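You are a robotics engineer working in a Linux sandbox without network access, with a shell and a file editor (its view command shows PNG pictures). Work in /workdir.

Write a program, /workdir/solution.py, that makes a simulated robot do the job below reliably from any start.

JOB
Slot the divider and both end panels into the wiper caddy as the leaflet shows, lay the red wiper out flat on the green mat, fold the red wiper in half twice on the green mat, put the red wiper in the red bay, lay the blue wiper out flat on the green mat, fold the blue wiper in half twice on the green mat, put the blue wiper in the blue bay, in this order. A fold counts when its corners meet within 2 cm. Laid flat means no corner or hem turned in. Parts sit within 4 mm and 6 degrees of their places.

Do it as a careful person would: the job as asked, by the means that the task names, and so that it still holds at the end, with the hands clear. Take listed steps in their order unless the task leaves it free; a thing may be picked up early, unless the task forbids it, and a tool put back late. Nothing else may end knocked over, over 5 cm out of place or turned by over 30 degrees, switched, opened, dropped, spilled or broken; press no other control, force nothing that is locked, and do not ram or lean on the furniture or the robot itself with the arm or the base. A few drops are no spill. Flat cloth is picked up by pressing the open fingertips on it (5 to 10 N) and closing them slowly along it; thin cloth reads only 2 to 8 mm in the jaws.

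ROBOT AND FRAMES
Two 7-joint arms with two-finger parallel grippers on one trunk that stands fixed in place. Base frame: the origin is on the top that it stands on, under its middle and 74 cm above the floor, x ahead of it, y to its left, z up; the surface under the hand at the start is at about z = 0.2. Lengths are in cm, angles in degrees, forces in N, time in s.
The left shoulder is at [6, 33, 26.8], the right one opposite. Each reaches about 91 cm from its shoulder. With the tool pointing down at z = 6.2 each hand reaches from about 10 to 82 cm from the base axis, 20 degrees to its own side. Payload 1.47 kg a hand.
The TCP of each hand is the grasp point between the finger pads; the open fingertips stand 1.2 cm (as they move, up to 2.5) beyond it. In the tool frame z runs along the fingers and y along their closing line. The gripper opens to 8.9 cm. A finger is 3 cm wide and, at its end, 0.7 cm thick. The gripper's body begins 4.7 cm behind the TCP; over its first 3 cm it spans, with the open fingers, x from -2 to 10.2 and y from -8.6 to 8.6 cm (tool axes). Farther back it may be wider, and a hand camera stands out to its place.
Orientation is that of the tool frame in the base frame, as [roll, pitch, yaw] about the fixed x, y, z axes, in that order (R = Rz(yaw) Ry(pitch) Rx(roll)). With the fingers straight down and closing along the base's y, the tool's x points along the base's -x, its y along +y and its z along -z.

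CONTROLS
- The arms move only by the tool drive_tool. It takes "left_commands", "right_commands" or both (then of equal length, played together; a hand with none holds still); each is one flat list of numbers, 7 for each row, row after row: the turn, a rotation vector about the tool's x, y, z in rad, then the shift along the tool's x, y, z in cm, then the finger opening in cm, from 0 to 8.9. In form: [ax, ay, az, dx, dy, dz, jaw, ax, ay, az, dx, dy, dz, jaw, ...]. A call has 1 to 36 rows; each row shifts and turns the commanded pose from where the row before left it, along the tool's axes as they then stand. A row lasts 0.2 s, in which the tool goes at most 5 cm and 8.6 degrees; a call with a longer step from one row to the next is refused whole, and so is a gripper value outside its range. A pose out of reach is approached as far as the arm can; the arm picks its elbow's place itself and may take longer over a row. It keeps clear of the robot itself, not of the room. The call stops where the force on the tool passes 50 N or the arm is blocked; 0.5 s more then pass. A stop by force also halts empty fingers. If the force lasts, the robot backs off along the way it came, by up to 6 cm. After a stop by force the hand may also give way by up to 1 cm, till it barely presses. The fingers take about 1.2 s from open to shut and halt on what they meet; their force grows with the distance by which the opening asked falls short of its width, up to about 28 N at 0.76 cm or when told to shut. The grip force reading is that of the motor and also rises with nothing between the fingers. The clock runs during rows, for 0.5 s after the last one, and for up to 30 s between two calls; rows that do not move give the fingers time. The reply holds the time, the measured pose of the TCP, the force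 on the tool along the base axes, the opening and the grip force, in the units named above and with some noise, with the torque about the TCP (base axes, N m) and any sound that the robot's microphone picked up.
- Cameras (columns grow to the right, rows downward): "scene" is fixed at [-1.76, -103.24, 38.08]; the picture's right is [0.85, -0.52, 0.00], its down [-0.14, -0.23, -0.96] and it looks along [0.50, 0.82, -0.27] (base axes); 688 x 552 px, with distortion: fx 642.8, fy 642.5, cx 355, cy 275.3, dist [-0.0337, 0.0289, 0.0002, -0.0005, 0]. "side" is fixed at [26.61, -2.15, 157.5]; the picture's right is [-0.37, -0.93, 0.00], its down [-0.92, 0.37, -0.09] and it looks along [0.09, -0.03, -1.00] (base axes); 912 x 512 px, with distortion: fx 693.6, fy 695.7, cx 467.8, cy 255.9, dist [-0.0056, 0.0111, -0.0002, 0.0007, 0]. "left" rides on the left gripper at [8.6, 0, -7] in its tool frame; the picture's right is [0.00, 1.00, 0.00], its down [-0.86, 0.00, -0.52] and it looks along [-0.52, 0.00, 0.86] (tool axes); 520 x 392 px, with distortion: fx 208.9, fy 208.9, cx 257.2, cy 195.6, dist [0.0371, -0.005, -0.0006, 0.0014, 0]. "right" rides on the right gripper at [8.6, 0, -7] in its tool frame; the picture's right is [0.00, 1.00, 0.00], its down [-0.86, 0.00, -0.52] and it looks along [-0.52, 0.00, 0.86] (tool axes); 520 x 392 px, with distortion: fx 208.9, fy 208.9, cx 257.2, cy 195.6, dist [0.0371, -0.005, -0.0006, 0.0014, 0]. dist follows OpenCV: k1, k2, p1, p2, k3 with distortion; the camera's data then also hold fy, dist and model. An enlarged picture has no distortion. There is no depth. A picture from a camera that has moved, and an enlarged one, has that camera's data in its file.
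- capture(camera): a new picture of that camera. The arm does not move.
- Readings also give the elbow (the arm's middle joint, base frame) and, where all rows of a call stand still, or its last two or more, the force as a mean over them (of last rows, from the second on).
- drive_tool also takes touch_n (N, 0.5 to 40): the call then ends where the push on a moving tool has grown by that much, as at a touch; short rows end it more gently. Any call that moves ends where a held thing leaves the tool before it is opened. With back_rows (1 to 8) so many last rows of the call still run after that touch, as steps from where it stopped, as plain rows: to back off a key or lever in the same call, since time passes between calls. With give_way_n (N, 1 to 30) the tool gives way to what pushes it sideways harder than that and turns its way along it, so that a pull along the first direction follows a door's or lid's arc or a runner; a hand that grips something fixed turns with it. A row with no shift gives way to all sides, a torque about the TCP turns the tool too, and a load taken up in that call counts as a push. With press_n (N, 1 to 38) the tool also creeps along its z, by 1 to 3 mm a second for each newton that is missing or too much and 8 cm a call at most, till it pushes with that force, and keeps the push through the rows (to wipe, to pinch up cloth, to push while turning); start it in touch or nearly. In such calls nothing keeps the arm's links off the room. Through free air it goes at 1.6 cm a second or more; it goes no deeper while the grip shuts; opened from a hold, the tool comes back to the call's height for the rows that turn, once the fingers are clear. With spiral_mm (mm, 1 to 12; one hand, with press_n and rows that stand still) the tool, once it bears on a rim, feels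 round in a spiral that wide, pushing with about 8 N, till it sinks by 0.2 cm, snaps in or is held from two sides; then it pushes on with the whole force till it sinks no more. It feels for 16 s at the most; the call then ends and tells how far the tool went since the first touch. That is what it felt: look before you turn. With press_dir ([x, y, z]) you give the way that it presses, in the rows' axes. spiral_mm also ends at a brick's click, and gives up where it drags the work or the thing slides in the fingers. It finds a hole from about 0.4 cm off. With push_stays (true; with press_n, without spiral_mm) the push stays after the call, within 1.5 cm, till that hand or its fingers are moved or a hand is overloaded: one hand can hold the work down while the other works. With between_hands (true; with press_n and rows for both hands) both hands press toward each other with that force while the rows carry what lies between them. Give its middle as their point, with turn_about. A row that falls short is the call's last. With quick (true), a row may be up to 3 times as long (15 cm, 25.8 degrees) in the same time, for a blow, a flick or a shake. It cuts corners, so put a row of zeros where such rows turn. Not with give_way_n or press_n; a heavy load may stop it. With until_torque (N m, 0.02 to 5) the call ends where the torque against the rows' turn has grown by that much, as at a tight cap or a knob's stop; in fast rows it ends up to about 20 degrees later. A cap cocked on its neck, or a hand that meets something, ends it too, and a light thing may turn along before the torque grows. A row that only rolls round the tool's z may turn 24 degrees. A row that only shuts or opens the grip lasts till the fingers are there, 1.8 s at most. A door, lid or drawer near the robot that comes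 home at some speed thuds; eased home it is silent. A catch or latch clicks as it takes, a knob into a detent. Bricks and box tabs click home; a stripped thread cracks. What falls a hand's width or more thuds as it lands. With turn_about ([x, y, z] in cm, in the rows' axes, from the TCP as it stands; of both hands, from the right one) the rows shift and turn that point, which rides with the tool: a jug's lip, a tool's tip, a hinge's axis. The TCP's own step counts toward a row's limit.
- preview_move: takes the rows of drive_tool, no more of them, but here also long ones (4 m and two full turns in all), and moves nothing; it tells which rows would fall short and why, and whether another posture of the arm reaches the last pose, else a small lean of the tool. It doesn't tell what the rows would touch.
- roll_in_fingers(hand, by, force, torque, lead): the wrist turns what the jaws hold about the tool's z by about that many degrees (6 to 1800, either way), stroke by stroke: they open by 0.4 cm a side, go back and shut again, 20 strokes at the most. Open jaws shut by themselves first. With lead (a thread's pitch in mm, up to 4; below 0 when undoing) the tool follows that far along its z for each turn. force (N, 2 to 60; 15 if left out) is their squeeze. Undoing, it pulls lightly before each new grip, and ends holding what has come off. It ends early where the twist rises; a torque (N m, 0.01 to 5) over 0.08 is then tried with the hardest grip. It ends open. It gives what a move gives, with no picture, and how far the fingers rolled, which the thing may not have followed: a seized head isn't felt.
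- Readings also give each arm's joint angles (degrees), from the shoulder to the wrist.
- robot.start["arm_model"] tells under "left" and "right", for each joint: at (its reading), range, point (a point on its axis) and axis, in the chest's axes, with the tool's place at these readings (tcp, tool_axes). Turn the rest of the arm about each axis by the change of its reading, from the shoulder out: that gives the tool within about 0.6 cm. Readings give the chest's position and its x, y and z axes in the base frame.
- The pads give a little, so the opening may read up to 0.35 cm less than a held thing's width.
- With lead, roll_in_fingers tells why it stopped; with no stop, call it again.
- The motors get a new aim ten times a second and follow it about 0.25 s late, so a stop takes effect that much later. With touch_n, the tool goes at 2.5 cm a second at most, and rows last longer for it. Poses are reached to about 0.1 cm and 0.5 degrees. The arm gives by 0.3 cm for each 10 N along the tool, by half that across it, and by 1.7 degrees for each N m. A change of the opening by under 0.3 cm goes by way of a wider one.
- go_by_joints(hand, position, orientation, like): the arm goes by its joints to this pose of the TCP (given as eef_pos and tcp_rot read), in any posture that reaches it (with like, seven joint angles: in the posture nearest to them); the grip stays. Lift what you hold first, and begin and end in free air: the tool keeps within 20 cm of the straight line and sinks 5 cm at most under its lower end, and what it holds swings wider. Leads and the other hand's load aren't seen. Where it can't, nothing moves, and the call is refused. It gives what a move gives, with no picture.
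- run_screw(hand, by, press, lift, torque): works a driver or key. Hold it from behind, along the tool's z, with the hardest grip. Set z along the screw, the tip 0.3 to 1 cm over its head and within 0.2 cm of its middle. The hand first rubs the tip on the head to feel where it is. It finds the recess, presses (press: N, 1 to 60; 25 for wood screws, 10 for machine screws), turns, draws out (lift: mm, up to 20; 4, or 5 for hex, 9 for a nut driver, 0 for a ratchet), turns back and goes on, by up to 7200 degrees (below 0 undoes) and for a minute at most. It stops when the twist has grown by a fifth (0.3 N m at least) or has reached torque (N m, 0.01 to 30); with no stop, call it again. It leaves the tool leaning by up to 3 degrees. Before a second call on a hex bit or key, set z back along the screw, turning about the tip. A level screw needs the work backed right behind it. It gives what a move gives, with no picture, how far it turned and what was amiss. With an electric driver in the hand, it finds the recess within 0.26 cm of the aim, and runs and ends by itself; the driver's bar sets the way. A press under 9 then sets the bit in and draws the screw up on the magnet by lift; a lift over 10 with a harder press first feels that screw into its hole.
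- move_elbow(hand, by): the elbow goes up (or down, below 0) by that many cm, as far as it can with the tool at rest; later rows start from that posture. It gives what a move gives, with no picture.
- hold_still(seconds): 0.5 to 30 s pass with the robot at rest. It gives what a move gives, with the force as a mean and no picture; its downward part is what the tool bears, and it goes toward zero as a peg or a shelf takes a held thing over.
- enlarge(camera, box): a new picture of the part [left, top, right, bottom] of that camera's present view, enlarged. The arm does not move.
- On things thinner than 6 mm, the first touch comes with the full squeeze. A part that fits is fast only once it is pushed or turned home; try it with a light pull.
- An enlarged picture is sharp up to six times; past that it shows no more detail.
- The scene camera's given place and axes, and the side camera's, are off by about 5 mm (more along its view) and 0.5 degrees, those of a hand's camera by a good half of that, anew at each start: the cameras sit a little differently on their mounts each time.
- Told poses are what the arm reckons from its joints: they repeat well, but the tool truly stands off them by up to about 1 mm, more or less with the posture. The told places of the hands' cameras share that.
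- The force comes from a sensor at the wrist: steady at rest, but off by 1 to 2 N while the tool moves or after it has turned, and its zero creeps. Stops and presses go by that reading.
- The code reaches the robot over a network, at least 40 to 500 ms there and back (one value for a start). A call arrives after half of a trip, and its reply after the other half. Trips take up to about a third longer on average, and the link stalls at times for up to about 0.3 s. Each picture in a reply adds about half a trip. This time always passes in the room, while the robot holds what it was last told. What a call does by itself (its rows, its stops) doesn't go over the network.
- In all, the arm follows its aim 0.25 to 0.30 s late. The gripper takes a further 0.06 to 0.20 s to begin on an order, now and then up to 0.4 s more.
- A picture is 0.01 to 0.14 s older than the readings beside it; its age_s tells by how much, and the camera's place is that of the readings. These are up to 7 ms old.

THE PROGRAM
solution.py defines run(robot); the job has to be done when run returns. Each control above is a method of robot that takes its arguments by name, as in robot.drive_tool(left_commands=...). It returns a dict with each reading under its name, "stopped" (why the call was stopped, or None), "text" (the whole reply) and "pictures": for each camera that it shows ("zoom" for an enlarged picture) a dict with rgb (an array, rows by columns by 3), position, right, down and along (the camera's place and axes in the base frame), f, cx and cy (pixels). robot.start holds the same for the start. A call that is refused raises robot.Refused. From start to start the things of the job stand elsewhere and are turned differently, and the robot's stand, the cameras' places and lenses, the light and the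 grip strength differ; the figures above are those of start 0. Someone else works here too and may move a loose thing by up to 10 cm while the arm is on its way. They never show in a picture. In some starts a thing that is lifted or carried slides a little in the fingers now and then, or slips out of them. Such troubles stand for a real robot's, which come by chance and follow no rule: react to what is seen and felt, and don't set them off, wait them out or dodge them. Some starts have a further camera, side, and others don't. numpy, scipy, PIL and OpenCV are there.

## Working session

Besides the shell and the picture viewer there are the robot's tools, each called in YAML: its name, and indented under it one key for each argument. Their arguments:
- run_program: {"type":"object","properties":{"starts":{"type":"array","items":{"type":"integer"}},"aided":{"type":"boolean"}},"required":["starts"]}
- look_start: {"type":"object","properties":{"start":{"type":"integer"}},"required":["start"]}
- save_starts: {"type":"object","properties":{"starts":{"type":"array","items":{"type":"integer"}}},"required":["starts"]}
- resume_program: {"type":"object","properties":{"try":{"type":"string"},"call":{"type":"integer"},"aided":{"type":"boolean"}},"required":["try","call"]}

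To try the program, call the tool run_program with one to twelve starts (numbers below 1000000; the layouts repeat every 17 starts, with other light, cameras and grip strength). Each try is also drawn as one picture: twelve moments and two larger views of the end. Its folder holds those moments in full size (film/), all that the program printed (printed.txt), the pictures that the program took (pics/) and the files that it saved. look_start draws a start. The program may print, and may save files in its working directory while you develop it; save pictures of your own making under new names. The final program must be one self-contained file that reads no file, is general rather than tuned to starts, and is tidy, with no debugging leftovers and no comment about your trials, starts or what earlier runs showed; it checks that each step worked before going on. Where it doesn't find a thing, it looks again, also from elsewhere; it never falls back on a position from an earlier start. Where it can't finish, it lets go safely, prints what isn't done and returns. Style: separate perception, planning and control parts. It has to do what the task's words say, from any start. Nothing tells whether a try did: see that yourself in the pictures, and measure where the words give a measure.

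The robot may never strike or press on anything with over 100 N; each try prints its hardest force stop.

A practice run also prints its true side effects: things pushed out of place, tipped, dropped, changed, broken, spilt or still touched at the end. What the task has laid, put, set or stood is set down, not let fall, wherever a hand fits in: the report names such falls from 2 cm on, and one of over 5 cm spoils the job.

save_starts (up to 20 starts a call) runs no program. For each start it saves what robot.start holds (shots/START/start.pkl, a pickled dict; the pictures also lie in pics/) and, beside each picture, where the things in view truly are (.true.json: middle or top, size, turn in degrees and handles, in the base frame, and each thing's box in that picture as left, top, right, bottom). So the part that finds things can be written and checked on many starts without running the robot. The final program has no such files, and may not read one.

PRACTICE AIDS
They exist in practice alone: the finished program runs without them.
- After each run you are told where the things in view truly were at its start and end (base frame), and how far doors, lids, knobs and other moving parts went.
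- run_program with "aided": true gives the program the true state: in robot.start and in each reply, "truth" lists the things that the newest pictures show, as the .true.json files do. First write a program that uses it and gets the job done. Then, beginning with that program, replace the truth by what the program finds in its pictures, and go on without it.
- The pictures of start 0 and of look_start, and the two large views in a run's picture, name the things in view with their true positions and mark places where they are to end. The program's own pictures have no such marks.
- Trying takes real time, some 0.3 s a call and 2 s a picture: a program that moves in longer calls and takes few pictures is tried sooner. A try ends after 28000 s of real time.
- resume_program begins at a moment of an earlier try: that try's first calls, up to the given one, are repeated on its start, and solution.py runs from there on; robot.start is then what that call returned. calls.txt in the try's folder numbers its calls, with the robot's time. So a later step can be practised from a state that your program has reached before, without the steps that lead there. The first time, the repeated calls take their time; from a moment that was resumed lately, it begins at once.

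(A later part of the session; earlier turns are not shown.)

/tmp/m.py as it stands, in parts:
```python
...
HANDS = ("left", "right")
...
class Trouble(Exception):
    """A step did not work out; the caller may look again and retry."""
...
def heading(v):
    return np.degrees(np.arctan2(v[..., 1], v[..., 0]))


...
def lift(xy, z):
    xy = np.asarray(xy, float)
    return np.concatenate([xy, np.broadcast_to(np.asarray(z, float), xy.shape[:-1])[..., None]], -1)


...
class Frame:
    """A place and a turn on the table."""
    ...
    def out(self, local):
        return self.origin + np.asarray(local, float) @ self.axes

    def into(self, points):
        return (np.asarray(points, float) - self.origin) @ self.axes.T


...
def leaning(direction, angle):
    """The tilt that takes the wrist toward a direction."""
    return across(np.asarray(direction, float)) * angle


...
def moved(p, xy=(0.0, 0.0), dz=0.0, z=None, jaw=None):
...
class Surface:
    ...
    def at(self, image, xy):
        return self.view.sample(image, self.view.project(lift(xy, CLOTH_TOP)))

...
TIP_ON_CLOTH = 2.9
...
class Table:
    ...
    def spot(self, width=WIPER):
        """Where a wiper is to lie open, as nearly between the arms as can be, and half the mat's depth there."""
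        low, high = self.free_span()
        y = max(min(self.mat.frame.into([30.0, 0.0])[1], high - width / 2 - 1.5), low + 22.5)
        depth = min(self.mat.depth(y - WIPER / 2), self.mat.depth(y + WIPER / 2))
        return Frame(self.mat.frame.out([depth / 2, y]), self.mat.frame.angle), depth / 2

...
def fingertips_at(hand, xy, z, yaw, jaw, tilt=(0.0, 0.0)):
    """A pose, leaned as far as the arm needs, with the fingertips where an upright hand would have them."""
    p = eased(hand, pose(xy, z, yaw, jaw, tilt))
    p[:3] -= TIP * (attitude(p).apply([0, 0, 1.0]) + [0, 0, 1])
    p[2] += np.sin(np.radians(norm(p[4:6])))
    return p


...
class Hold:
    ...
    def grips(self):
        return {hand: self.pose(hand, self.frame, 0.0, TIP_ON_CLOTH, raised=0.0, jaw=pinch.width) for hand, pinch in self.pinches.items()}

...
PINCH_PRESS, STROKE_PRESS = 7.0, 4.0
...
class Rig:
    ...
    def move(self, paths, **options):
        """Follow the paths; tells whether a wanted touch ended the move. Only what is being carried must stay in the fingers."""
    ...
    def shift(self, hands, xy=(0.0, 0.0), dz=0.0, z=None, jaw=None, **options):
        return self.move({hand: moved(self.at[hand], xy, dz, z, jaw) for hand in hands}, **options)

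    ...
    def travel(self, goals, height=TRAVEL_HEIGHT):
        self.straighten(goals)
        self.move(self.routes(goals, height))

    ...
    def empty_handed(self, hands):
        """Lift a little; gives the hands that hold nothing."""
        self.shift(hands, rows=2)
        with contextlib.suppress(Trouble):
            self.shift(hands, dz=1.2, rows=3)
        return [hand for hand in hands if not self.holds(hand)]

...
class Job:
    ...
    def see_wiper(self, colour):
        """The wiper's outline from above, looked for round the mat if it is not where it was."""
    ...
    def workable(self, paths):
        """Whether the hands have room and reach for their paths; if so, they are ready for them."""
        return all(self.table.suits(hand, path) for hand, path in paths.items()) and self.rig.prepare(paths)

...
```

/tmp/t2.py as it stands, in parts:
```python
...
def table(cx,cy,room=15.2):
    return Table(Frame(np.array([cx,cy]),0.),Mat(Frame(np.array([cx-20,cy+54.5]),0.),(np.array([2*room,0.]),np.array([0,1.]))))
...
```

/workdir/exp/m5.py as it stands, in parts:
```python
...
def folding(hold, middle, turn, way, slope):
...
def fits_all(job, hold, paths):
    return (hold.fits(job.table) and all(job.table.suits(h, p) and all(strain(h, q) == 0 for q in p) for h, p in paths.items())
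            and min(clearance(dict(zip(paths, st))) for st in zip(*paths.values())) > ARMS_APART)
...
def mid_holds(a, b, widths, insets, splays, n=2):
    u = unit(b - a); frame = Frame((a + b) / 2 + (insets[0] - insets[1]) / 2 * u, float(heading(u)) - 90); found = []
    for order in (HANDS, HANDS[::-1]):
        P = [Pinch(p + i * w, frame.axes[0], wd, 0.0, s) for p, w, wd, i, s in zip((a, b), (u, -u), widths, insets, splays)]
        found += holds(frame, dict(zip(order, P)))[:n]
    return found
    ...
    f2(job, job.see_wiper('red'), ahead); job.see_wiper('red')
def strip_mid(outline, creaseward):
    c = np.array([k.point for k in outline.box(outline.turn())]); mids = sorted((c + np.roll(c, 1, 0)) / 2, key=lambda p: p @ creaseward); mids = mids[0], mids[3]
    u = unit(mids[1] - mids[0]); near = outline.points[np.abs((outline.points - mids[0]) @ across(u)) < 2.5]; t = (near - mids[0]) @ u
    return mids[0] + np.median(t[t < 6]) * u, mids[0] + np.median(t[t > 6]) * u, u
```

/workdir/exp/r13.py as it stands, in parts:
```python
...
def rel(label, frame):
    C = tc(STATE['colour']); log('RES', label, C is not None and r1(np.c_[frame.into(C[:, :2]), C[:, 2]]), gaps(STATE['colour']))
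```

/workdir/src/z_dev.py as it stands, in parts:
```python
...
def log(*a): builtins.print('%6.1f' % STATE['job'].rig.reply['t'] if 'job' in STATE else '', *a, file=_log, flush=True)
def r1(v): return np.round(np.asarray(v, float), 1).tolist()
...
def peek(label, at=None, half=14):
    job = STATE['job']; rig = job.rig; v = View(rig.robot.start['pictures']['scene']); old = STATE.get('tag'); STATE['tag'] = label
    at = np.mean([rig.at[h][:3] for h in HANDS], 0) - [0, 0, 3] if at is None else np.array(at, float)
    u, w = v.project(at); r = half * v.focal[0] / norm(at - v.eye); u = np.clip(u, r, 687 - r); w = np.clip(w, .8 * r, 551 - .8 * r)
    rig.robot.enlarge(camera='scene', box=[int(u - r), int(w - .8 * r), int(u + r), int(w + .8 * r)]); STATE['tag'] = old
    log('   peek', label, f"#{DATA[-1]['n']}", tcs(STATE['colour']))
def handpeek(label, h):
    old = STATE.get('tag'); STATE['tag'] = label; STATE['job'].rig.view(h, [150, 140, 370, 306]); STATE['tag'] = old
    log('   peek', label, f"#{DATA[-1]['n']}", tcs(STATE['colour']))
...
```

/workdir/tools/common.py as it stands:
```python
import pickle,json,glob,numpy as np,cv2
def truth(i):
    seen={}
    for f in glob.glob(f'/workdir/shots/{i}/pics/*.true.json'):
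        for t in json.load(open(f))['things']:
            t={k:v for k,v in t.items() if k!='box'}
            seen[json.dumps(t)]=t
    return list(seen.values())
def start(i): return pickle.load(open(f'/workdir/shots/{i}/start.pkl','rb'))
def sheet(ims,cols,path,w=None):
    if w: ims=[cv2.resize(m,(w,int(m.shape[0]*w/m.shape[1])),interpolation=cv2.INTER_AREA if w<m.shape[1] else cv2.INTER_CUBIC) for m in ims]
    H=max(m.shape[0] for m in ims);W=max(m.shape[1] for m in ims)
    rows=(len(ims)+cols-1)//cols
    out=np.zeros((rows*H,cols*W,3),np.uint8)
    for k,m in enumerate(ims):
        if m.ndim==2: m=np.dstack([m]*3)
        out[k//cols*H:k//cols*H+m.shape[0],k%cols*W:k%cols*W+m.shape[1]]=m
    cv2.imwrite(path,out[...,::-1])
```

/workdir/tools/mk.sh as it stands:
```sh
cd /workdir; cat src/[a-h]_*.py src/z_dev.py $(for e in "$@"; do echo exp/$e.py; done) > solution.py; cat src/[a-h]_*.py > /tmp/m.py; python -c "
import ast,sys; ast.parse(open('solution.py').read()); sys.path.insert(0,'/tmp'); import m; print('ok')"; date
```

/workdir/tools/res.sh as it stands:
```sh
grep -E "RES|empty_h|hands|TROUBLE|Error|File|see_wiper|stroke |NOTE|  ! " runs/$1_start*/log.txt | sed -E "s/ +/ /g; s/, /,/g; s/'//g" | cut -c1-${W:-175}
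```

View /workdir/v/a.png

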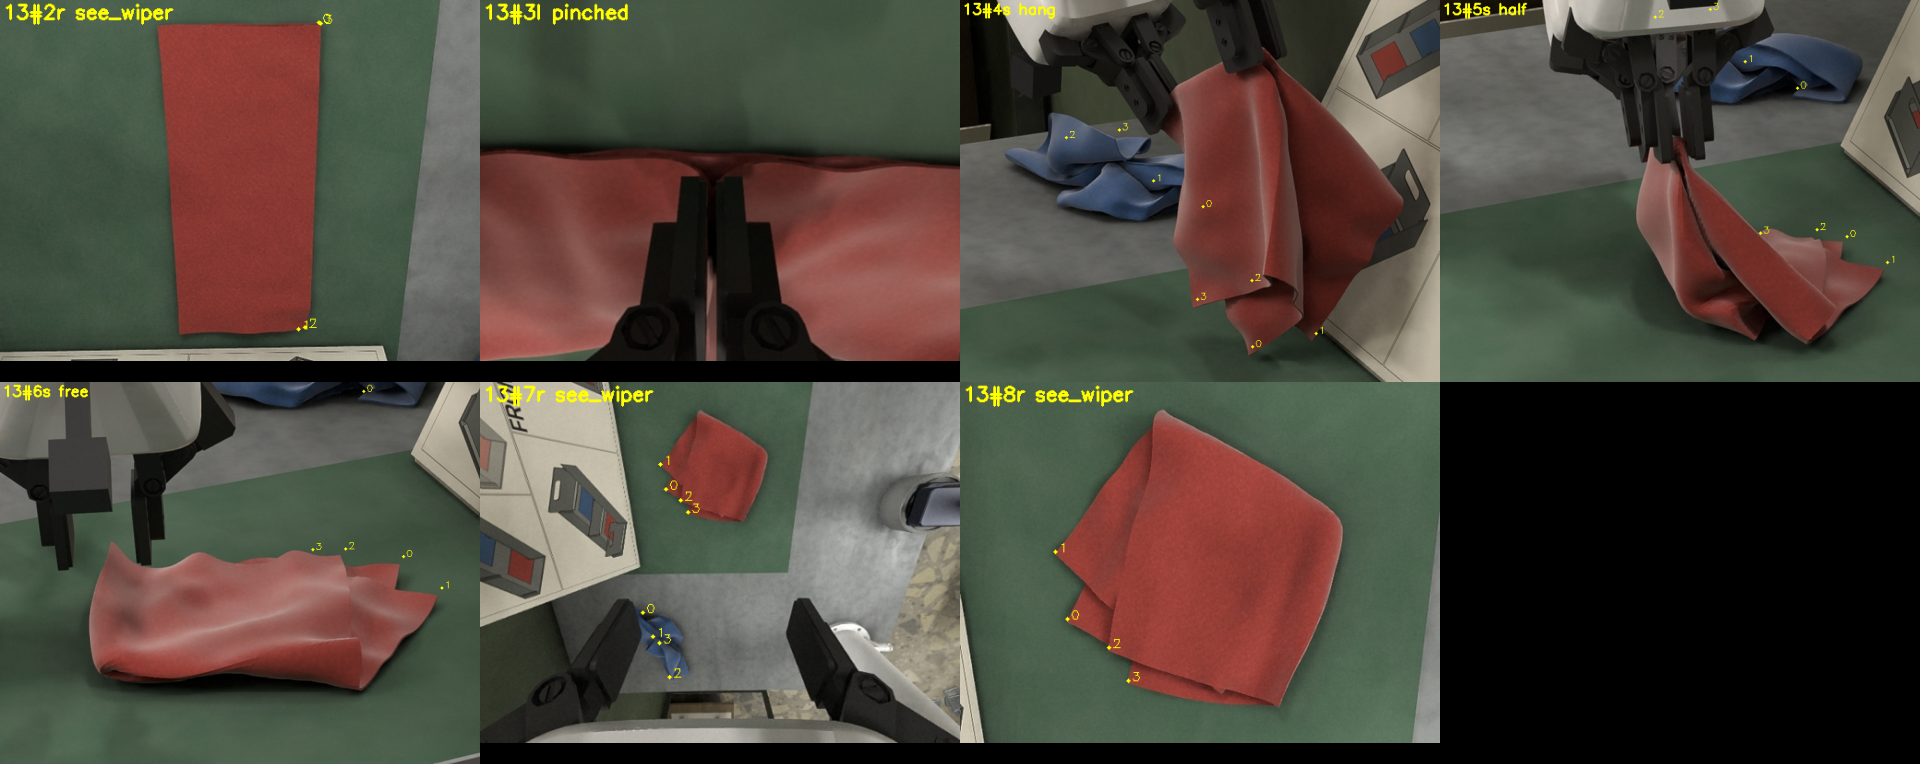

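```bash
cd /workdir; cat > exp/m6.py <<'EOF'
def peel_fold(job, outline, creaseward, d=0.8, m=1.7, splay=15.0):
    STATE['stage'] = 2; rig = job.rig; a, b, u = strip_mid(outline, creaseward); spot, _ = job.table.spot()
    for hold, way in itertools.product(mid_holds(a, b, (4.6, 4.6), (1.3 - d + m, 1.8), (splay, 10), 4), (-1, 1)):
        paths, ahead = folding(hold, spot.origin, 0, way, 0.0); grips = hold.grips()
        if fits_all(job, hold, paths) and job.workable({h: [grips[h], *paths[h]] for h in HANDS}): break
    else: raise Trouble('no reach')
    hem, crease = hold.pinches; p = hold.pinches[hem]; rel('before', hold.frame); log('NOTE', hem, way, r1(hold.frame.into(a)), r1(hold.frame.into(b)))
    start = fingertips_at(hem, p.place - m * u, TIP_ON_CLOTH, grips[hem][3], p.width, leaning(u, 6.0))
    rig.travel({hem: moved(start, dz=6.0), crease: moved(grips[crease], 5 * u, dz=6.0)})
    rig.move({hem: [moved(start, dz=1.5), start]}, speed=2.5, rows=2); rig.shift([hem], rows=3, press_n=STROKE_PRESS); handpeek('down', hem)
    rig.shift([hem], m * u, rows=4, press_n=STROKE_PRESS); handpeek('pushed', hem); rel('pushed', hold.frame)
    dz = rig.at[hem][2] - start[2]
    rig.move({hem: moved(grips[hem], dz=dz)}, turn=3.0, press_n=STROKE_PRESS); handpeek('rocked', hem); log('NOTE dz', r1(dz), r1(rig.at[hem] - grips[hem]))
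    rig.move({crease: [moved(grips[crease], dz=1.5), grips[crease]]}, speed=2.5, rows=2); rig.shift(HANDS, rows=3, press_n=PINCH_PRESS)
    rig.shift(grips, dz=-0.01, jaw=0.0, rows=9, press_n=PINCH_PRESS); rig.empty_handed(grips); handpeek('pinched', hem); rel('pinched', hold.frame)
    G = Frame(spot.origin, float(heading(ahead)))
    rig.move({h: p[:4] for h, p in paths.items()}, speed=1.5, turn=5.0); rig.shift(HANDS, rows=3); handpeek('hang', hem)
    peek('hang', lift(G.out([-9, 0]), 10.0), 15); rel('hang', G)
    rig.move({h: p[4:] for h, p in paths.items()}, speed=1.2, turn=5.0)
    rig.shift(HANDS, ahead, jaw=3.0, rows=5); rig.shift(HANDS, dz=7.0)
    job.table.sighted[STATE['colour']] = spot.origin; peek('free', lift(spot.origin, 1.0), 13); rel('free', G)
def experiment(job):
    job.table.sighted['red'] = job.table.spot()[0].origin
    peel_fold(job, job.see_wiper('red'), np.array([0.0, -1.0])); job.see_wiper('red')
EOF
sed -i 's/^def strip_mid(outline, creaseward):$/def strip_mid(outline, creaseward):/' exp/m5.py
sh tools/mk.sh r13 m5 m6;  grep -n "STRIP" tools/mock.py | cut -c1-200; grep -n "" runs/037_start13/calls.txt | sed -n '238,252p' | cut -c1-60
```

```text
ok
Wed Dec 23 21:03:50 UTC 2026
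83:    M.cloth['red']=np.array([37.1,-1.7])+Q*[6.9 if os.environ.get('STRIP') else 13.75,13.75]; M.last='red'
238:238 443.2 s drive_tool
239:239 443.4 s capture
240:240 443.6 s capture
241:241 443.8 s capture
242:242 445.2 s drive_tool
243:243 447.0 s go_by_joints
244:244 447.1 s preview_move
245:245 448.2 s drive_tool
246:246 449.1 s drive_tool
247:247 449.2 s capture
248:248 449.5 s enlarge
249:249 451.6 s drive_tool
250:250 456.7 s go_by_joints
251:251 462.7 s go_by_joints
252:252 462.9 s preview_move
```

```bash
cd /workdir; sed -i "s/M.cloth\['red'\]=np.array(\[37.1,-1.7\])+Q\*\[6.9 if os.environ.get('STRIP') else 13.75,13.75\]/M.cloth['red']=np.array([37.1,-1.7])+Q*[6.9 if os.environ.get('STRIP')=='1' else 13.75,6.9 if os.environ.get('STRIP')=='2' else 13.75]/" tools/mock.py; STRIP=2 python tools/mock.py 13 2>&1 | grep -E "NOTE|rror|rouble|end;|Stop"
```

```text
  14.6 NOTE left -1 [0.0, -7.3] [0.0, 6.9]
  24.0 NOTE dz -0.0 [0.0, 0.0, -0.0, 0.0, 0.0, 0.0, 0.0]
  53.4 end; real 0
```

resume_program:
  try: "036_start13"
  call: 238
  aided: true

```text
start 13: the program ran to its end; ended at 517 s after 43 calls; force stops 0; side effects: none; picture: runs/038_start13/film.png
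truly, at the start (base frame, cm): caddy end panel middle [15.7, -15.3, 4.3], turned -69.0 degrees; caddy divider middle [30.0, -14.8, 2.7], turned -59.0 degrees; caddy end panel middle [43.6, -18.2, 4.5], turned -58.0 degrees; red wiper middle [23.5, 27.7, 1.9], its own corners [[31.8, 20.2, 0.1], [28.6, 28.7, 0.1], [21.9, 35.6, 0.2], [25.2, 19.2, 0.4]], 21% lying open; green mat top [47.3, -19.0, 0.2], turned 90.0 degrees; red bay top [32.6, -41.0, 0.6], turned 90.0 degrees; blue wiper middle [51.0, 30.5, 1.6], its own corners [[53.9, 23.8, 0.1], [52.4, 30.8, 0.1], [49.4, 43.8, 0.1], [48.9, 27.7, 5.7]], 22% lying open; blue bay top [50.4, -41.0, 0.6], turned 90.0 degrees; wiper caddy middle [41.5, -41.0, 3.0], turned -90.0 degrees; wiper caddy leaflet middle [62.8, -8.8, 13.5], turned -89.0 degrees; red hose plug middle [32.2, -58.6, 0.8], turned 0.0 degrees
truly, at the end (base frame, cm): caddy end panel middle [41.4, -60.7, 4.3], turned -70.0 degrees; caddy divider middle [29.7, -63.0, 2.4], turned -56.0 degrees; caddy end panel middle [24.4, -67.2, 1.0], turned -49.0 degrees; red wiper middle [38.7, -2.3, 0.8], its own corners [[31.4, 4.8, 0.4], [31.8, 2.7, 0.3], [32.5, 3.4, 0.3], [32.6, 4.9, 1.4]], 27% lying open; green mat top [47.3, -19.0, 0.2], turned 90.0 degrees; red bay top [32.6, -41.0, 0.6], turned 90.0 degrees; blue wiper middle [51.0, 30.5, 1.6], its own corners [[53.9, 23.8, 0.1], [52.4, 30.8, 0.1], [49.4, 43.8, 0.1], [48.9, 27.7, 5.7]], 22% lying open; blue bay top [50.4, -41.0, 0.6], turned 90.0 degrees; red hose plug middle [33.8, -58.4, 0.8], turned 6.0 degrees; blue hose plug middle [36.6, -64.1, 0.8], turned 0.0 degrees; red hose plug middle [21.8, -59.3, 0.8], turned -150.0 degrees; wiper caddy middle [41.5, -41.0, 3.0], turned -90.0 degrees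; yellow hose plug middle [40.2, -70.6, 0.8], turned 0.0 degrees
```

```bash
cd /workdir; sh tools/res.sh 038; python tools/dv.py 4 480 /workdir/runs/038_start13:3-20
```

```text
 450.4 see_wiper #2 r cover 0.513 fault 10.7 dent [0.2,0.4,0.5,0.1] ruck [0.0,0.03,0.0,0.0] size [27.8,13.8] mat 1.00
 464.0 RES before [[13.9,-7.2,0.5],[-13.8,-5.6,0.3],[-13.6,-6.3,0.3],[13.6,-7.2,1.3]] GAPS [0.7,0.9,27.2,27.4,27.5,27.7]
 464.0 NOTE left -1 [-0.0,-7.1] [0.0,6.7]
 472.5 RES pushed [[13.9,-7.2,0.4],[-13.8,-5.6,0.3],[-13.3,-6.2,0.5],[13.0,-7.1,1.2]] GAPS [0.8,1.2,26.3,26.8,27.2,27.7]
 475.1 NOTE dz -0.2 [0.1,-0.0,-0.2,-0.0,-0.1,0.3,0.0]
 489.9 empty_handed l ok 0.36; r ok 0.29;
 489.9 RES pinched [[11.9,-7.5,0.4],[-12.1,-5.3,0.3],[-11.8,-5.1,0.5],[10.6,-7.1,1.3]] GAPS [0.4,1.6,22.5,22.7,23.8,24.0]
 495.7 RES hang [[-8.9,7.1,2.7],[-8.0,4.8,2.5],[-7.9,5.3,3.4],[-10.2,6.7,4.0]] GAPS [1.0,1.9,2.2,2.5,2.8,3.3]
 503.8 RES free [[-5.5,6.7,0.4],[-5.2,4.6,0.3],[-4.5,5.3,0.3],[-4.3,6.8,1.4]] GAPS [1.0,1.6,1.8,1.9,2.1,2.6]
 511.7 see_wiper #11 r cover 0.269 fault 16.1 dent [1.6,0.4,0.5,0.1] ruck [0.04,0.02,0.09,0.11] size [14.3,13.1] mat 1.00
9
```

View /workdir/v/a.png

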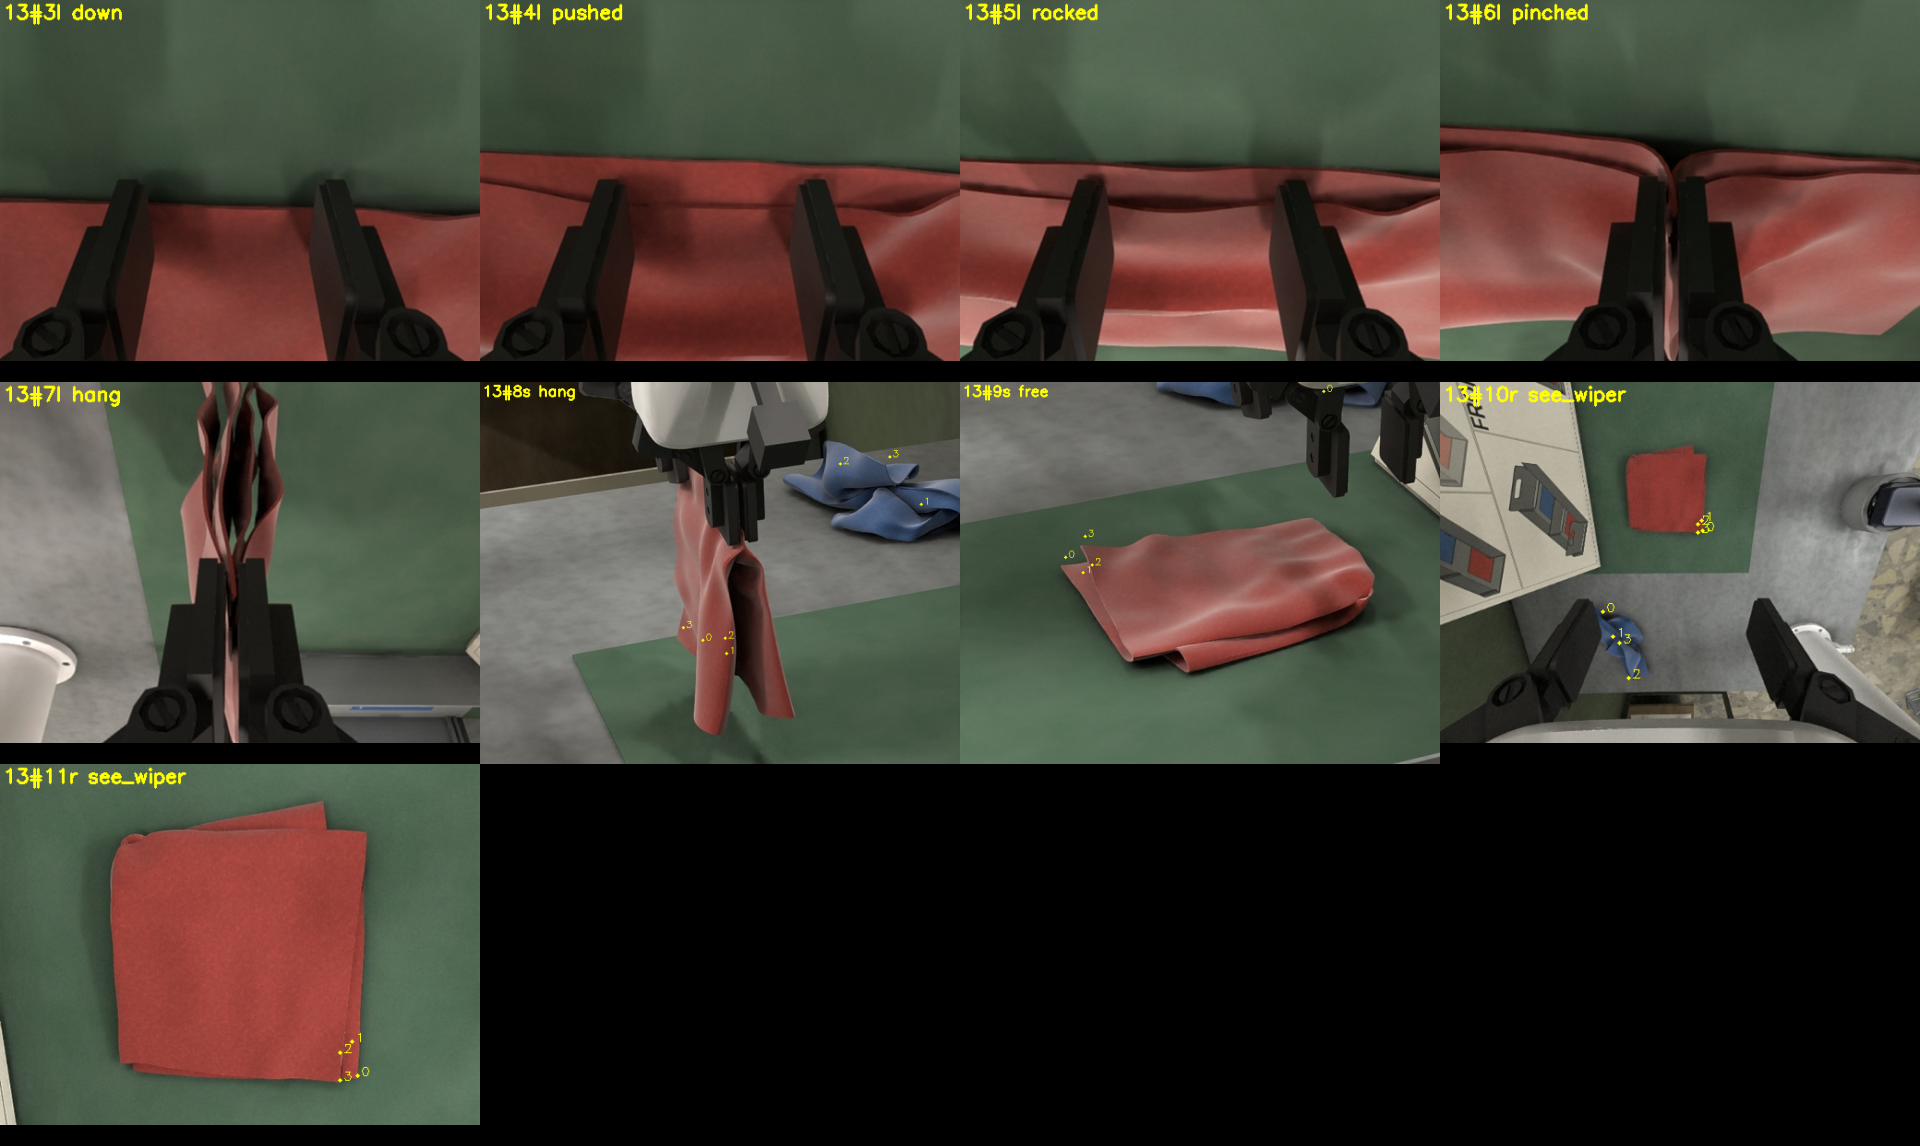

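```bash
cd /workdir; cat src/d_cloth.py; sed -n 1,151p src/g_job.py
```

```text
# ---------------------------------------------------------------- perception: wipers

STEP = 0.25
CLOTH_TOP = 0.45


def patch(middle, u, along_span, across_span, step=0.15):
    """A grid of points round a place, with its rows along a direction."""
    a, b = np.meshgrid(np.arange(*along_span, step), np.arange(*across_span, step), indexing="ij")
    return middle + a[..., None] * u + b[..., None] * across(u)


class Surface:
    """The shading of a wiper in a picture. It shows rucks, and where one layer ends on another."""

    def __init__(self, view, border):
        scale = view.focal[0] / view.eye[2]
        mask = cv2.fillPoly(np.zeros(view.rgb.shape[:2], np.uint8), [np.int32(border)], 1)
        self.view, self.shade = view, np.log(view.rgb.sum(-1) + 30)
        self.depth = np.float32(ndimage.distance_transform_edt(mask) / scale)
        self.edges = ndimage.gaussian_gradient_magnitude(self.shade, max(1.0, 0.12 * scale)) * scale
        self.grain = float(np.percentile(self.edges[mask > 0], 25))

    def at(self, image, xy):
        return self.view.sample(image, self.view.project(lift(xy, CLOTH_TOP)))

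    def clutter(self, xy):
        """How strong the edges among these points are, above the grain: near 0 on one smooth layer."""
        edges = self.at(self.edges, xy)[self.at(self.depth, xy) > 0.45]
        return max(0.0, float(np.percentile(edges, 96)) - 3 * self.grain) if edges.size > 5 else 1.0

    def seam(self, corner, u, inward, span, depth):
        """How far inward from a corner the edge of an upper layer runs along the side that leaves it by u, or 0."""
        t, d = np.arange(*span, 0.1)[:, None, None], np.arange(-0.3, depth + 0.3, 0.05)[:, None]
        slopes = np.linspace(-0.24, 0.24, 9)[:, None, None, None]
        points = corner + t * u + (d + slopes * (t - span[0])) * inward
        dark = 2.2 ** 2 * ndimage.gaussian_filter1d(self.at(self.shade, points), 2.2, order=2)
        line = np.percentile(np.where(self.at(self.depth, points) > 0.3, dark, 0.0), 35, axis=1).max(0)
        return float(next(iter(d[(line == ndimage.maximum_filter1d(line, 13)) & (line > 0.012), 0]), 0.0))


@dataclass
class Corner:
    """A tip of an outline. Its arms point away from it, forward and backward along the outline."""
    index: int
    point: np.ndarray
    forward: np.ndarray
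    backward: np.ndarray
    roughness: float
    clutter: float

    @property
    def angle(self):
        return float((heading(self.backward) - heading(self.forward)) % 360)

    @property
    def inward(self):
        return along(heading(self.forward) + self.angle / 2)

    @property
    def doubt(self):
        """Near 0 for a square, crisp and smooth tip such as a corner of the cloth itself."""
        return max((self.angle - 93) / 13, (80 - self.angle) / 60, 0.0) + min(self.roughness, 0.6) + min(self.clutter, 0.8)


class Outline:
    """A wiper's silhouette on the table, counter-clockwise in even steps."""

    def __init__(self, view, border):
        points = view.ground(border, CLOTH_TOP)
        if cv2.contourArea(np.float32(points), oriented=True) < 0:
            points = points[::-1]
        points = ndimage.gaussian_filter1d(points, 0.8, axis=0, mode="wrap")
        closed = np.concatenate([points, points[:1]])
        way = np.concatenate([[0], np.cumsum(norm(np.diff(closed, axis=0)))])
        stations = np.arange(0, way[-1], STEP)
        self.points = np.stack([np.interp(stations, way, closed[:, k]) for k in (0, 1)], -1)
        self.middle, self.cover = (points.min(0) + points.max(0)) / 2, area_of(points) / WIPER ** 2
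        self.whole = bool(view.shows(lift(points, CLOTH_TOP), margin=3).all())
        self.surface = Surface(view, border)

    def stretch(self, start, end):
        return self.points[np.arange(start, end + 1) % len(self.points)]

    def between(self, a, b):
        return self.stretch(a.index, a.index + (b.index - a.index) % len(self.points))

    def corner(self, index, arm=3.0):
        n, tip = int(arm / STEP), self.points[index]
        arms = self.stretch(index + 2, index + n), self.stretch(index - n, index - 2)
        lines = [fit_line(points) for points in arms]
        lines = [(p, d * np.sign((p - tip) @ d)) for p, d in lines]
        roughness = max(np.abs((points - p) @ across(d)).max() for points, (p, d) in zip(arms, lines))
        point = crossing(*lines) if abs(lines[0][1] @ across(lines[1][1])) > 0.2 else tip
        blunt = norm(point - tip)
        return Corner(index, point if blunt < 0.5 else tip, lines[0][1], lines[1][1],
                      roughness + max(0.0, min(blunt, 1.5) - 0.25),
                      self.surface.clutter(patch(tip, lines[0][1], (-2.2, 2.2), (-2.2, 2.2))))

    def corners(self, widest=140):
        """The convex tips."""
        turn = sum(wrap(heading(np.roll(self.points, -n, 0) - self.points)
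                        - heading(self.points - np.roll(self.points, n, 0))) for n in (3, 7)) / 2
        peaks = (turn == ndimage.maximum_filter1d(turn, 13, mode="wrap")) & (turn > 30)
        return [c for c in map(self.corner, np.flatnonzero(peaks)) if c.angle < widest]

    def farthest(self, direction, near=None, within=6.0):
        """The corner that stands out most in a direction, if need be among the points near a place."""
        reach = self.points @ direction
        if near is not None:
            reach = np.where(norm(self.points - near) < within, reach, -np.inf)
            if not np.isfinite(reach.max()):
                raise Trouble("the wiper is not where it was laid")
        return self.corner(int(reach.argmax()))

    def box(self, angle):
        """The four corners of a roughly oblong outline, counter-clockwise from the near right one."""
        return [self.farthest(along(angle + turn)) for turn in (225, 315, 45, 135)]

    def turn(self):
        return float(wrap(cv2.minAreaRect(np.float32(self.points))[2], 90))


def find_wiper(view, colour, allowed):
    """The largest patch of the colour whose middle is at an allowed place, or None."""
    mask = cv2.morphologyEx(np.uint8(view.tint(colour) > TINT_LEAST[colour]), cv2.MORPH_CLOSE, np.ones((3, 3)))
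    found = [(border, view.ground(border, CLOTH_TOP))
             for border in blobs(cv2.morphologyEx(mask, cv2.MORPH_OPEN, np.ones((2, 2))), 150)]
    found = [(area_of(points), border) for border, points in found if area_of(points) > 25 and allowed(np.median(points, 0))]
    return Outline(view, max(found, key=lambda item: item[0])[1]) if found else None


@dataclass
class Sheet:
    """An outline read as a wiper lying open. Side k (right, far, left, near) follows corner k."""
    corners: list
    frame: Frame
    cover: float
    shortfall: float
    dents: np.ndarray
    rucks: np.ndarray

    @property
    def points(self):
        return np.array([corner.point for corner in self.corners])

    @property
    def size(self):
        """Its mean length along x and along y."""
        return np.abs(self.frame.into(self.points)).mean(0) * 2

    @property
    def fault(self):
        """How far a corner or a side is from where a flat square has it, at the worst."""
        return max(self.shortfall, float(self.dents.max()), 22 * (1 - self.cover))

    @property
    def open(self):
        """It lies spread, though a hem may be rolled or rucked."""
        return self.cover > 0.81 and self.dents.max() < 2.6 and self.shortfall < 3.2


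def read_sheet(outline):
    corners = outline.box(outline.turn())
    points = np.array([c.point for c in corners])
    square = np.array([[-1, -1], [1, -1], [1, 1], [-1, 1]]) * WIPER / 2
    frame = Frame(points.mean(0), float(np.mean(wrap(heading(points - points.mean(0)) - heading(square)))))
    dents, rucks = [], []
    for a, b in zip(corners, corners[1:] + corners[:1]):
        u = unit(b.point - a.point)
        dents.append(np.abs((outline.between(a, b) - a.point) @ across(u)).max())
        rucks.append(outline.surface.clutter(patch((a.point + b.point) / 2, u, (-8.0, 8.0), (-1.0, 4.0))))
    return Sheet(corners, frame, outline.cover, float(norm(frame.out(square) - points).max()), np.array(dents), np.array(rucks))


def likely_corners(outline, trail, skip):
    """The tips, those first that are most likely corners of the cloth; what trailed in a lay is one."""
    def doubt(tip):
        offset = tip.point - outline.middle
        return tip.doubt - norm(offset) / 4 - (0 if trail is None else offset @ trail)

    tips = sorted(outline.corners(), key=doubt) or [outline.farthest(np.array([1.0, 0.0]))]
    skip %= len(tips)
    return tips[skip:] + tips[:skip]


def tip_pairs(outline, trail, hung_from):
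    """Pairs of tips to hang the wiper from next, as (doubt, first, second, whether a hem joins them), best first.

    The tip that trailed in the last lay is a corner of the cloth. A wiper that hung from one tip is furled,
    so it is next hung from its two ends; then a hem joins the trailing tip to either of these.
    """
    tips, found = outline.corners(), []
    if len(tips) < 2 or (trail is None and outline.cover < 0.42):
        return []
    trail = np.zeros(2) if trail is None else trail
    tail = max(tips, key=lambda tip: tip.point @ trail - tip.doubt / 2)
    furled = hung_from == "tip" and outline.cover < 0.5
    for a, b in itertools.permutations(tips, 2):
        length, edge = norm(b.point - a.point), outline.between(a, b)
        sure = length > 17 and max(a.doubt, b.doubt) < 0.4
        if 13 < length < WIPER + 2 and len(edge) * STEP < 1.5 * length and (sure or not furled):
            bulge = ((edge - a.point) @ -across(unit(b.point - a.point))).max()
            behind = sorted((tail.point - tip.point) @ trail for tip in (a, b))
            found.append((bulge / 1.5 + abs(WIPER - 0.5 - length) / 7 + (min(a.doubt, 3) + min(b.doubt, 3)) / 1.8
                          + max(0.0, behind[0] - 1.5) / 2 + behind[1] / 20, a, b, True))
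    for side in (1, -1) if hung_from == "ends" else ():
        end = max(tips, key=lambda tip: side * tip.point @ across(trail) - tip.doubt)
        if norm(end.point - tail.point) > 12 and (tail.point - end.point) @ trail > 4:
            found.append((0.6 + end.doubt / 2, *(tail, end)[::side], True))
    head = max(tips, key=lambda tip: norm(tip.point - tail.point) - tip.doubt / 2)
    if hung_from == "tip" and norm(head.point - tail.point) > 21:
        found.append((4.0, tail, head, False))
    return sorted((pair for pair in found if pair[0] < (4.5 if trail.any() else 2.5)), key=lambda pair: pair[0])


@dataclass
class Stack:
    """Where the layers of a folded wiper end at one corner: the lowest, the outermost and the uppermost."""
    lowest: np.ndarray
    outer: np.ndarray
    upper: np.ndarray

    @property
    def spread(self):
        return max(norm(a - b) for a, b in itertools.combinations((self.lowest, self.outer, self.upper), 2))


def read_stack(outline, landed, frame):
    """The stack over a corner that landed at a known place; the frame's x leads from that end to the fold."""
    ways = frame.axes * [[1], [-np.sign(frame.into(landed)[1])]]
    near = (outline.points[norm(outline.points - landed) < 5.5] - landed) @ ways.T
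    if len(near) < 12:
        raise Trouble("the wiper is not where it was laid")
    edges = np.array([np.percentile(near[near[:, 1 - k] < np.percentile(near[:, 1 - k], 20) + 3.5, k], 20) for k in (0, 1)])
    outer = landed + edges @ ways
    short = outline.surface.seam(outer, ways[1], ways[0], (1.8, 5.5), 3.8)
    narrow = outline.surface.seam(outer, ways[0], ways[1], (short + 0.8, short + 3.8), 2.4)
    return Stack(landed, outer, outer + np.array([short, narrow]) @ ways)


def is_label(outline, bay):
    """Whether an outline in a bay is that of the bay's own label."""
    return bool((np.abs(np.abs(bay.into(outline.points)).max(0) - LABEL_HALF) < 0.6).all())


def lies_folded(outline, bay, enough):
    """Whether an outline lies within a bay and is a square of half a wiper's side."""
    sides = np.array(cv2.minAreaRect(np.float32(outline.points))[1])
    return bool(np.abs(bay.into(outline.points)).max() < 10.0 and (np.abs(sides - WIPER / 2 - 0.5) < enough + 1.0).all())


# ---------------------------------------------------------------- the job: survey and assembly

class Job:
    def __init__(self, robot):
        self.rig, self.table = Rig(robot), Table()
        self.loose = []

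    def retry(self, step, *arguments, tries=3):
        for attempt in range(tries):
            try:
                return step(*arguments)
            except Trouble as trouble:
                self.let_go()
                if attempt == tries - 1:
                    raise trouble

    def let_go(self):
        """Set down whatever the hands hold, open them and lift them clear."""
        rig = self.rig
        shut, holding = [hand for hand in HANDS if rig.at[hand][6] == 0], list(filter(rig.holds, HANDS))
        steps = []
        if holding and self.table.mat:
            spot, _ = self.table.spot()
            middle = np.mean([rig.at[hand][:2] for hand in holding], 0)
            if max(rig.at[hand][2] for hand in holding) > 7:
                steps.append(lambda: rig.shift(holding, z=32.0, speed=2.5))
                steps.append(lambda: rig.shift(holding, spot.origin - middle, speed=2.5))
            steps.append(lambda: rig.shift(holding, z=3.4, speed=0.5, touch_n=6.0))
        steps.append(lambda: shut and rig.shift(shut, jaw=3.5, rows=4))
        steps += [lambda hand=hand: rig.at[hand][2] < TRAVEL_HEIGHT and rig.shift([hand], z=TRAVEL_HEIGHT) for hand in HANDS]
        for step in steps:
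            with contextlib.suppress(Trouble):
                step()

    def survey(self):
        """Find the caddy, and by its labels the true place of each hand's camera."""
        rig, table, views = self.rig, self.table, []
        rig.travel({hand: viewpoint(hand, np.array([34.0, 30.0 * SIDE[hand]]), 44, 20 * SIDE[hand])
                    for hand in HANDS}, height=30.0)
        sightings = itertools.chain(
            (rig.view(hand, None) for hand in rig.eyes),
            (rig.look(table, (36.0, y), 44, box=None) for y in (-45.0, -15.0, 15.0, 45.0)))
        table.caddy = next(filter(None, map(find_caddy, sightings)), None)
        if table.caddy is None:
            raise Trouble("the caddy was not found")
        for hand in rig.eyes:
            stations = ((90, 27), (180, 36), (270, 27)) if hand == rig.eyes[0] else ((90, 32),)
            for turn, height in stations:
                try:
                    views.append(rig.look(table, table.caddy.origin, height, [table.caddy.angle + SIDE[hand] * turn], [hand]))
                except Trouble:
                    continue
                if len(views) == 1:
                    table.caddy = find_caddy(views[0]) or table.caddy
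        table.caddy, errors = fit_caddy(views, table.caddy, hands=sorted({view.hand for view in views}))
        rig.errors.update(errors)

    def look_over_mat(self, shift=0.0):
        """Measure the mat and find the panels that stand about."""
        rig, table = self.rig, self.table
        views = [rig.look(table, table.caddy.out([-9.0 + shift, 27.0 + 5 * k]), 40,
                          [table.caddy.angle + turn, table.caddy.angle + turn + 180], box=None)
                 for k, turn in enumerate((270, 0))]
        table.mat = find_mat(views, table.caddy)
        self.loose = find_panels(views, table.beside_caddy)

    def choose_panel(self, kind, slot):
        """A standing panel of a kind; for the far slot the farther one of two."""
        for shift in (0.0, -8.0, 6.0, -14.0, None):
            standing = [p for p in self.loose if p.score > 0.42]
            fitting = [p for p in standing if p.kind == kind]
            if fitting and (shift is None or sum(p.kind == "divider" for p in standing) == (kind == "divider")):
                return max(fitting[:2 if slot > 0 else 1], key=lambda p: p.frame.origin[0])
            if shift is not None:
                with contextlib.suppress(Trouble):
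                    self.look_over_mat(shift)
        raise Trouble(f"no standing {kind} was found")

    def inspect(self, hand, panel, yaw):
        """Look down on a panel; gives it as it stands now."""
        view = self.rig.look(self.table, panel.frame.origin - 2.5 * along(yaw), panel.top + 19.0,
                             [yaw, yaw + 180, yaw + 90, yaw - 90], [hand])
        return measure_panel(view, panel)

    def is_seated(self, kind, slot):
        """Look into the caddy, take up where it stands now, and tell whether the panel sits in its slot."""
        rig, table = self.rig, self.table
        view = rig.look(table, table.caddy.out([0.5 * slot, 0.0]), 33.0, [table.caddy.angle + 90, table.caddy.angle + 270])
        caddy = follow_caddy(view, table.caddy, "red" if slot < 0 else "blue")
        table.caddy, _ = fit_caddy([view], caddy)
        goal = seated(table, kind, slot)
        found = measure_panel(view, goal)
        return (found.score > 0.3 and norm(found.frame.origin - goal.frame.origin) < 0.6
                and abs(wrap(found.frame.angle - goal.frame.angle, 180)) < 3)

    def plan_transfer(self, panel, goal, others, ends):
        """The hand, its hold on the panel, its pose at the pick and its way to the goal."""
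        rig = self.rig
        for (hand, take, put, pitch, offset), end in itertools.product(transfers(self.table, panel, goal, others), ends):
            pick, place = panel_grip(hand, panel, take, pitch, offset), panel_grip(hand, goal, put, pitch, offset)
            way = way_into_slot(place, goal, end) if end else [place]
            if rig.prepare({hand: [pick, *route(hand, pick, way[0], place[2] + CARRY_OVER), *way[1:]]}):
                return hand, (take, pitch, offset), pick, way
        return None

    def pick_up(self, panel, hand, hold, pick, way):
        """Look at the panel once more and take it; gives the pose of the pick."""
        panel = self.inspect(hand, panel, pick[3])
        if panel.score < 0.42:
            raise Trouble(f"the {panel.kind} has been moved")
        pick = panel_grip(hand, panel, *hold)
        self.rig.make_room(hand, [pick, way[0]])
        self.rig.take_panel(hand, pick)
        return pick

    def clear_round(self, panel, others):
        """Stand the nearest of the other panels elsewhere."""
        for other in sorted(others, key=panel.distance):
            rest = [p for p in [panel, *others] if p is not other]
            plan = panel.distance(other) < 10 and self.plan_transfer(other, set_aside(self.table, other, rest), rest, (0,))
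            if plan:
                self.pick_up(other, *plan)
                self.rig.stand_panel(plan[0], plan[3][0])
                return
        raise Trouble(f"the {panel.kind} is out of reach")

    def insert(self, kind, slot, ends):
        rig, panel = self.rig, self.choose_panel(kind, slot)
        others, self.loose = [p for p in self.loose if p is not panel and p.score > 0.42], []
        plan = self.plan_transfer(panel, seated(self.table, kind, slot), others, ends)
        if plan is None:
            self.clear_round(panel, others)
            return
        hand, way, pick = plan[0], plan[3], self.pick_up(panel, *plan)
        if not rig.slot_panel(hand, way):
            rig.stand_panel(hand, pick)
            raise Trouble(f"the {kind} does not go into its slot")
        rig.release_panel(hand)
        self.loose = others

    def fit_panel(self, kind, slot):
        for ends in ((1, -1), (-1, 1)) * 3:
            try:
                self.insert(kind, slot, ends)
            except Trouble:
                self.let_go()
            if self.retry(self.is_seated, kind, slot):
                return
        raise Trouble(f"a {kind} is not in its slot")
```

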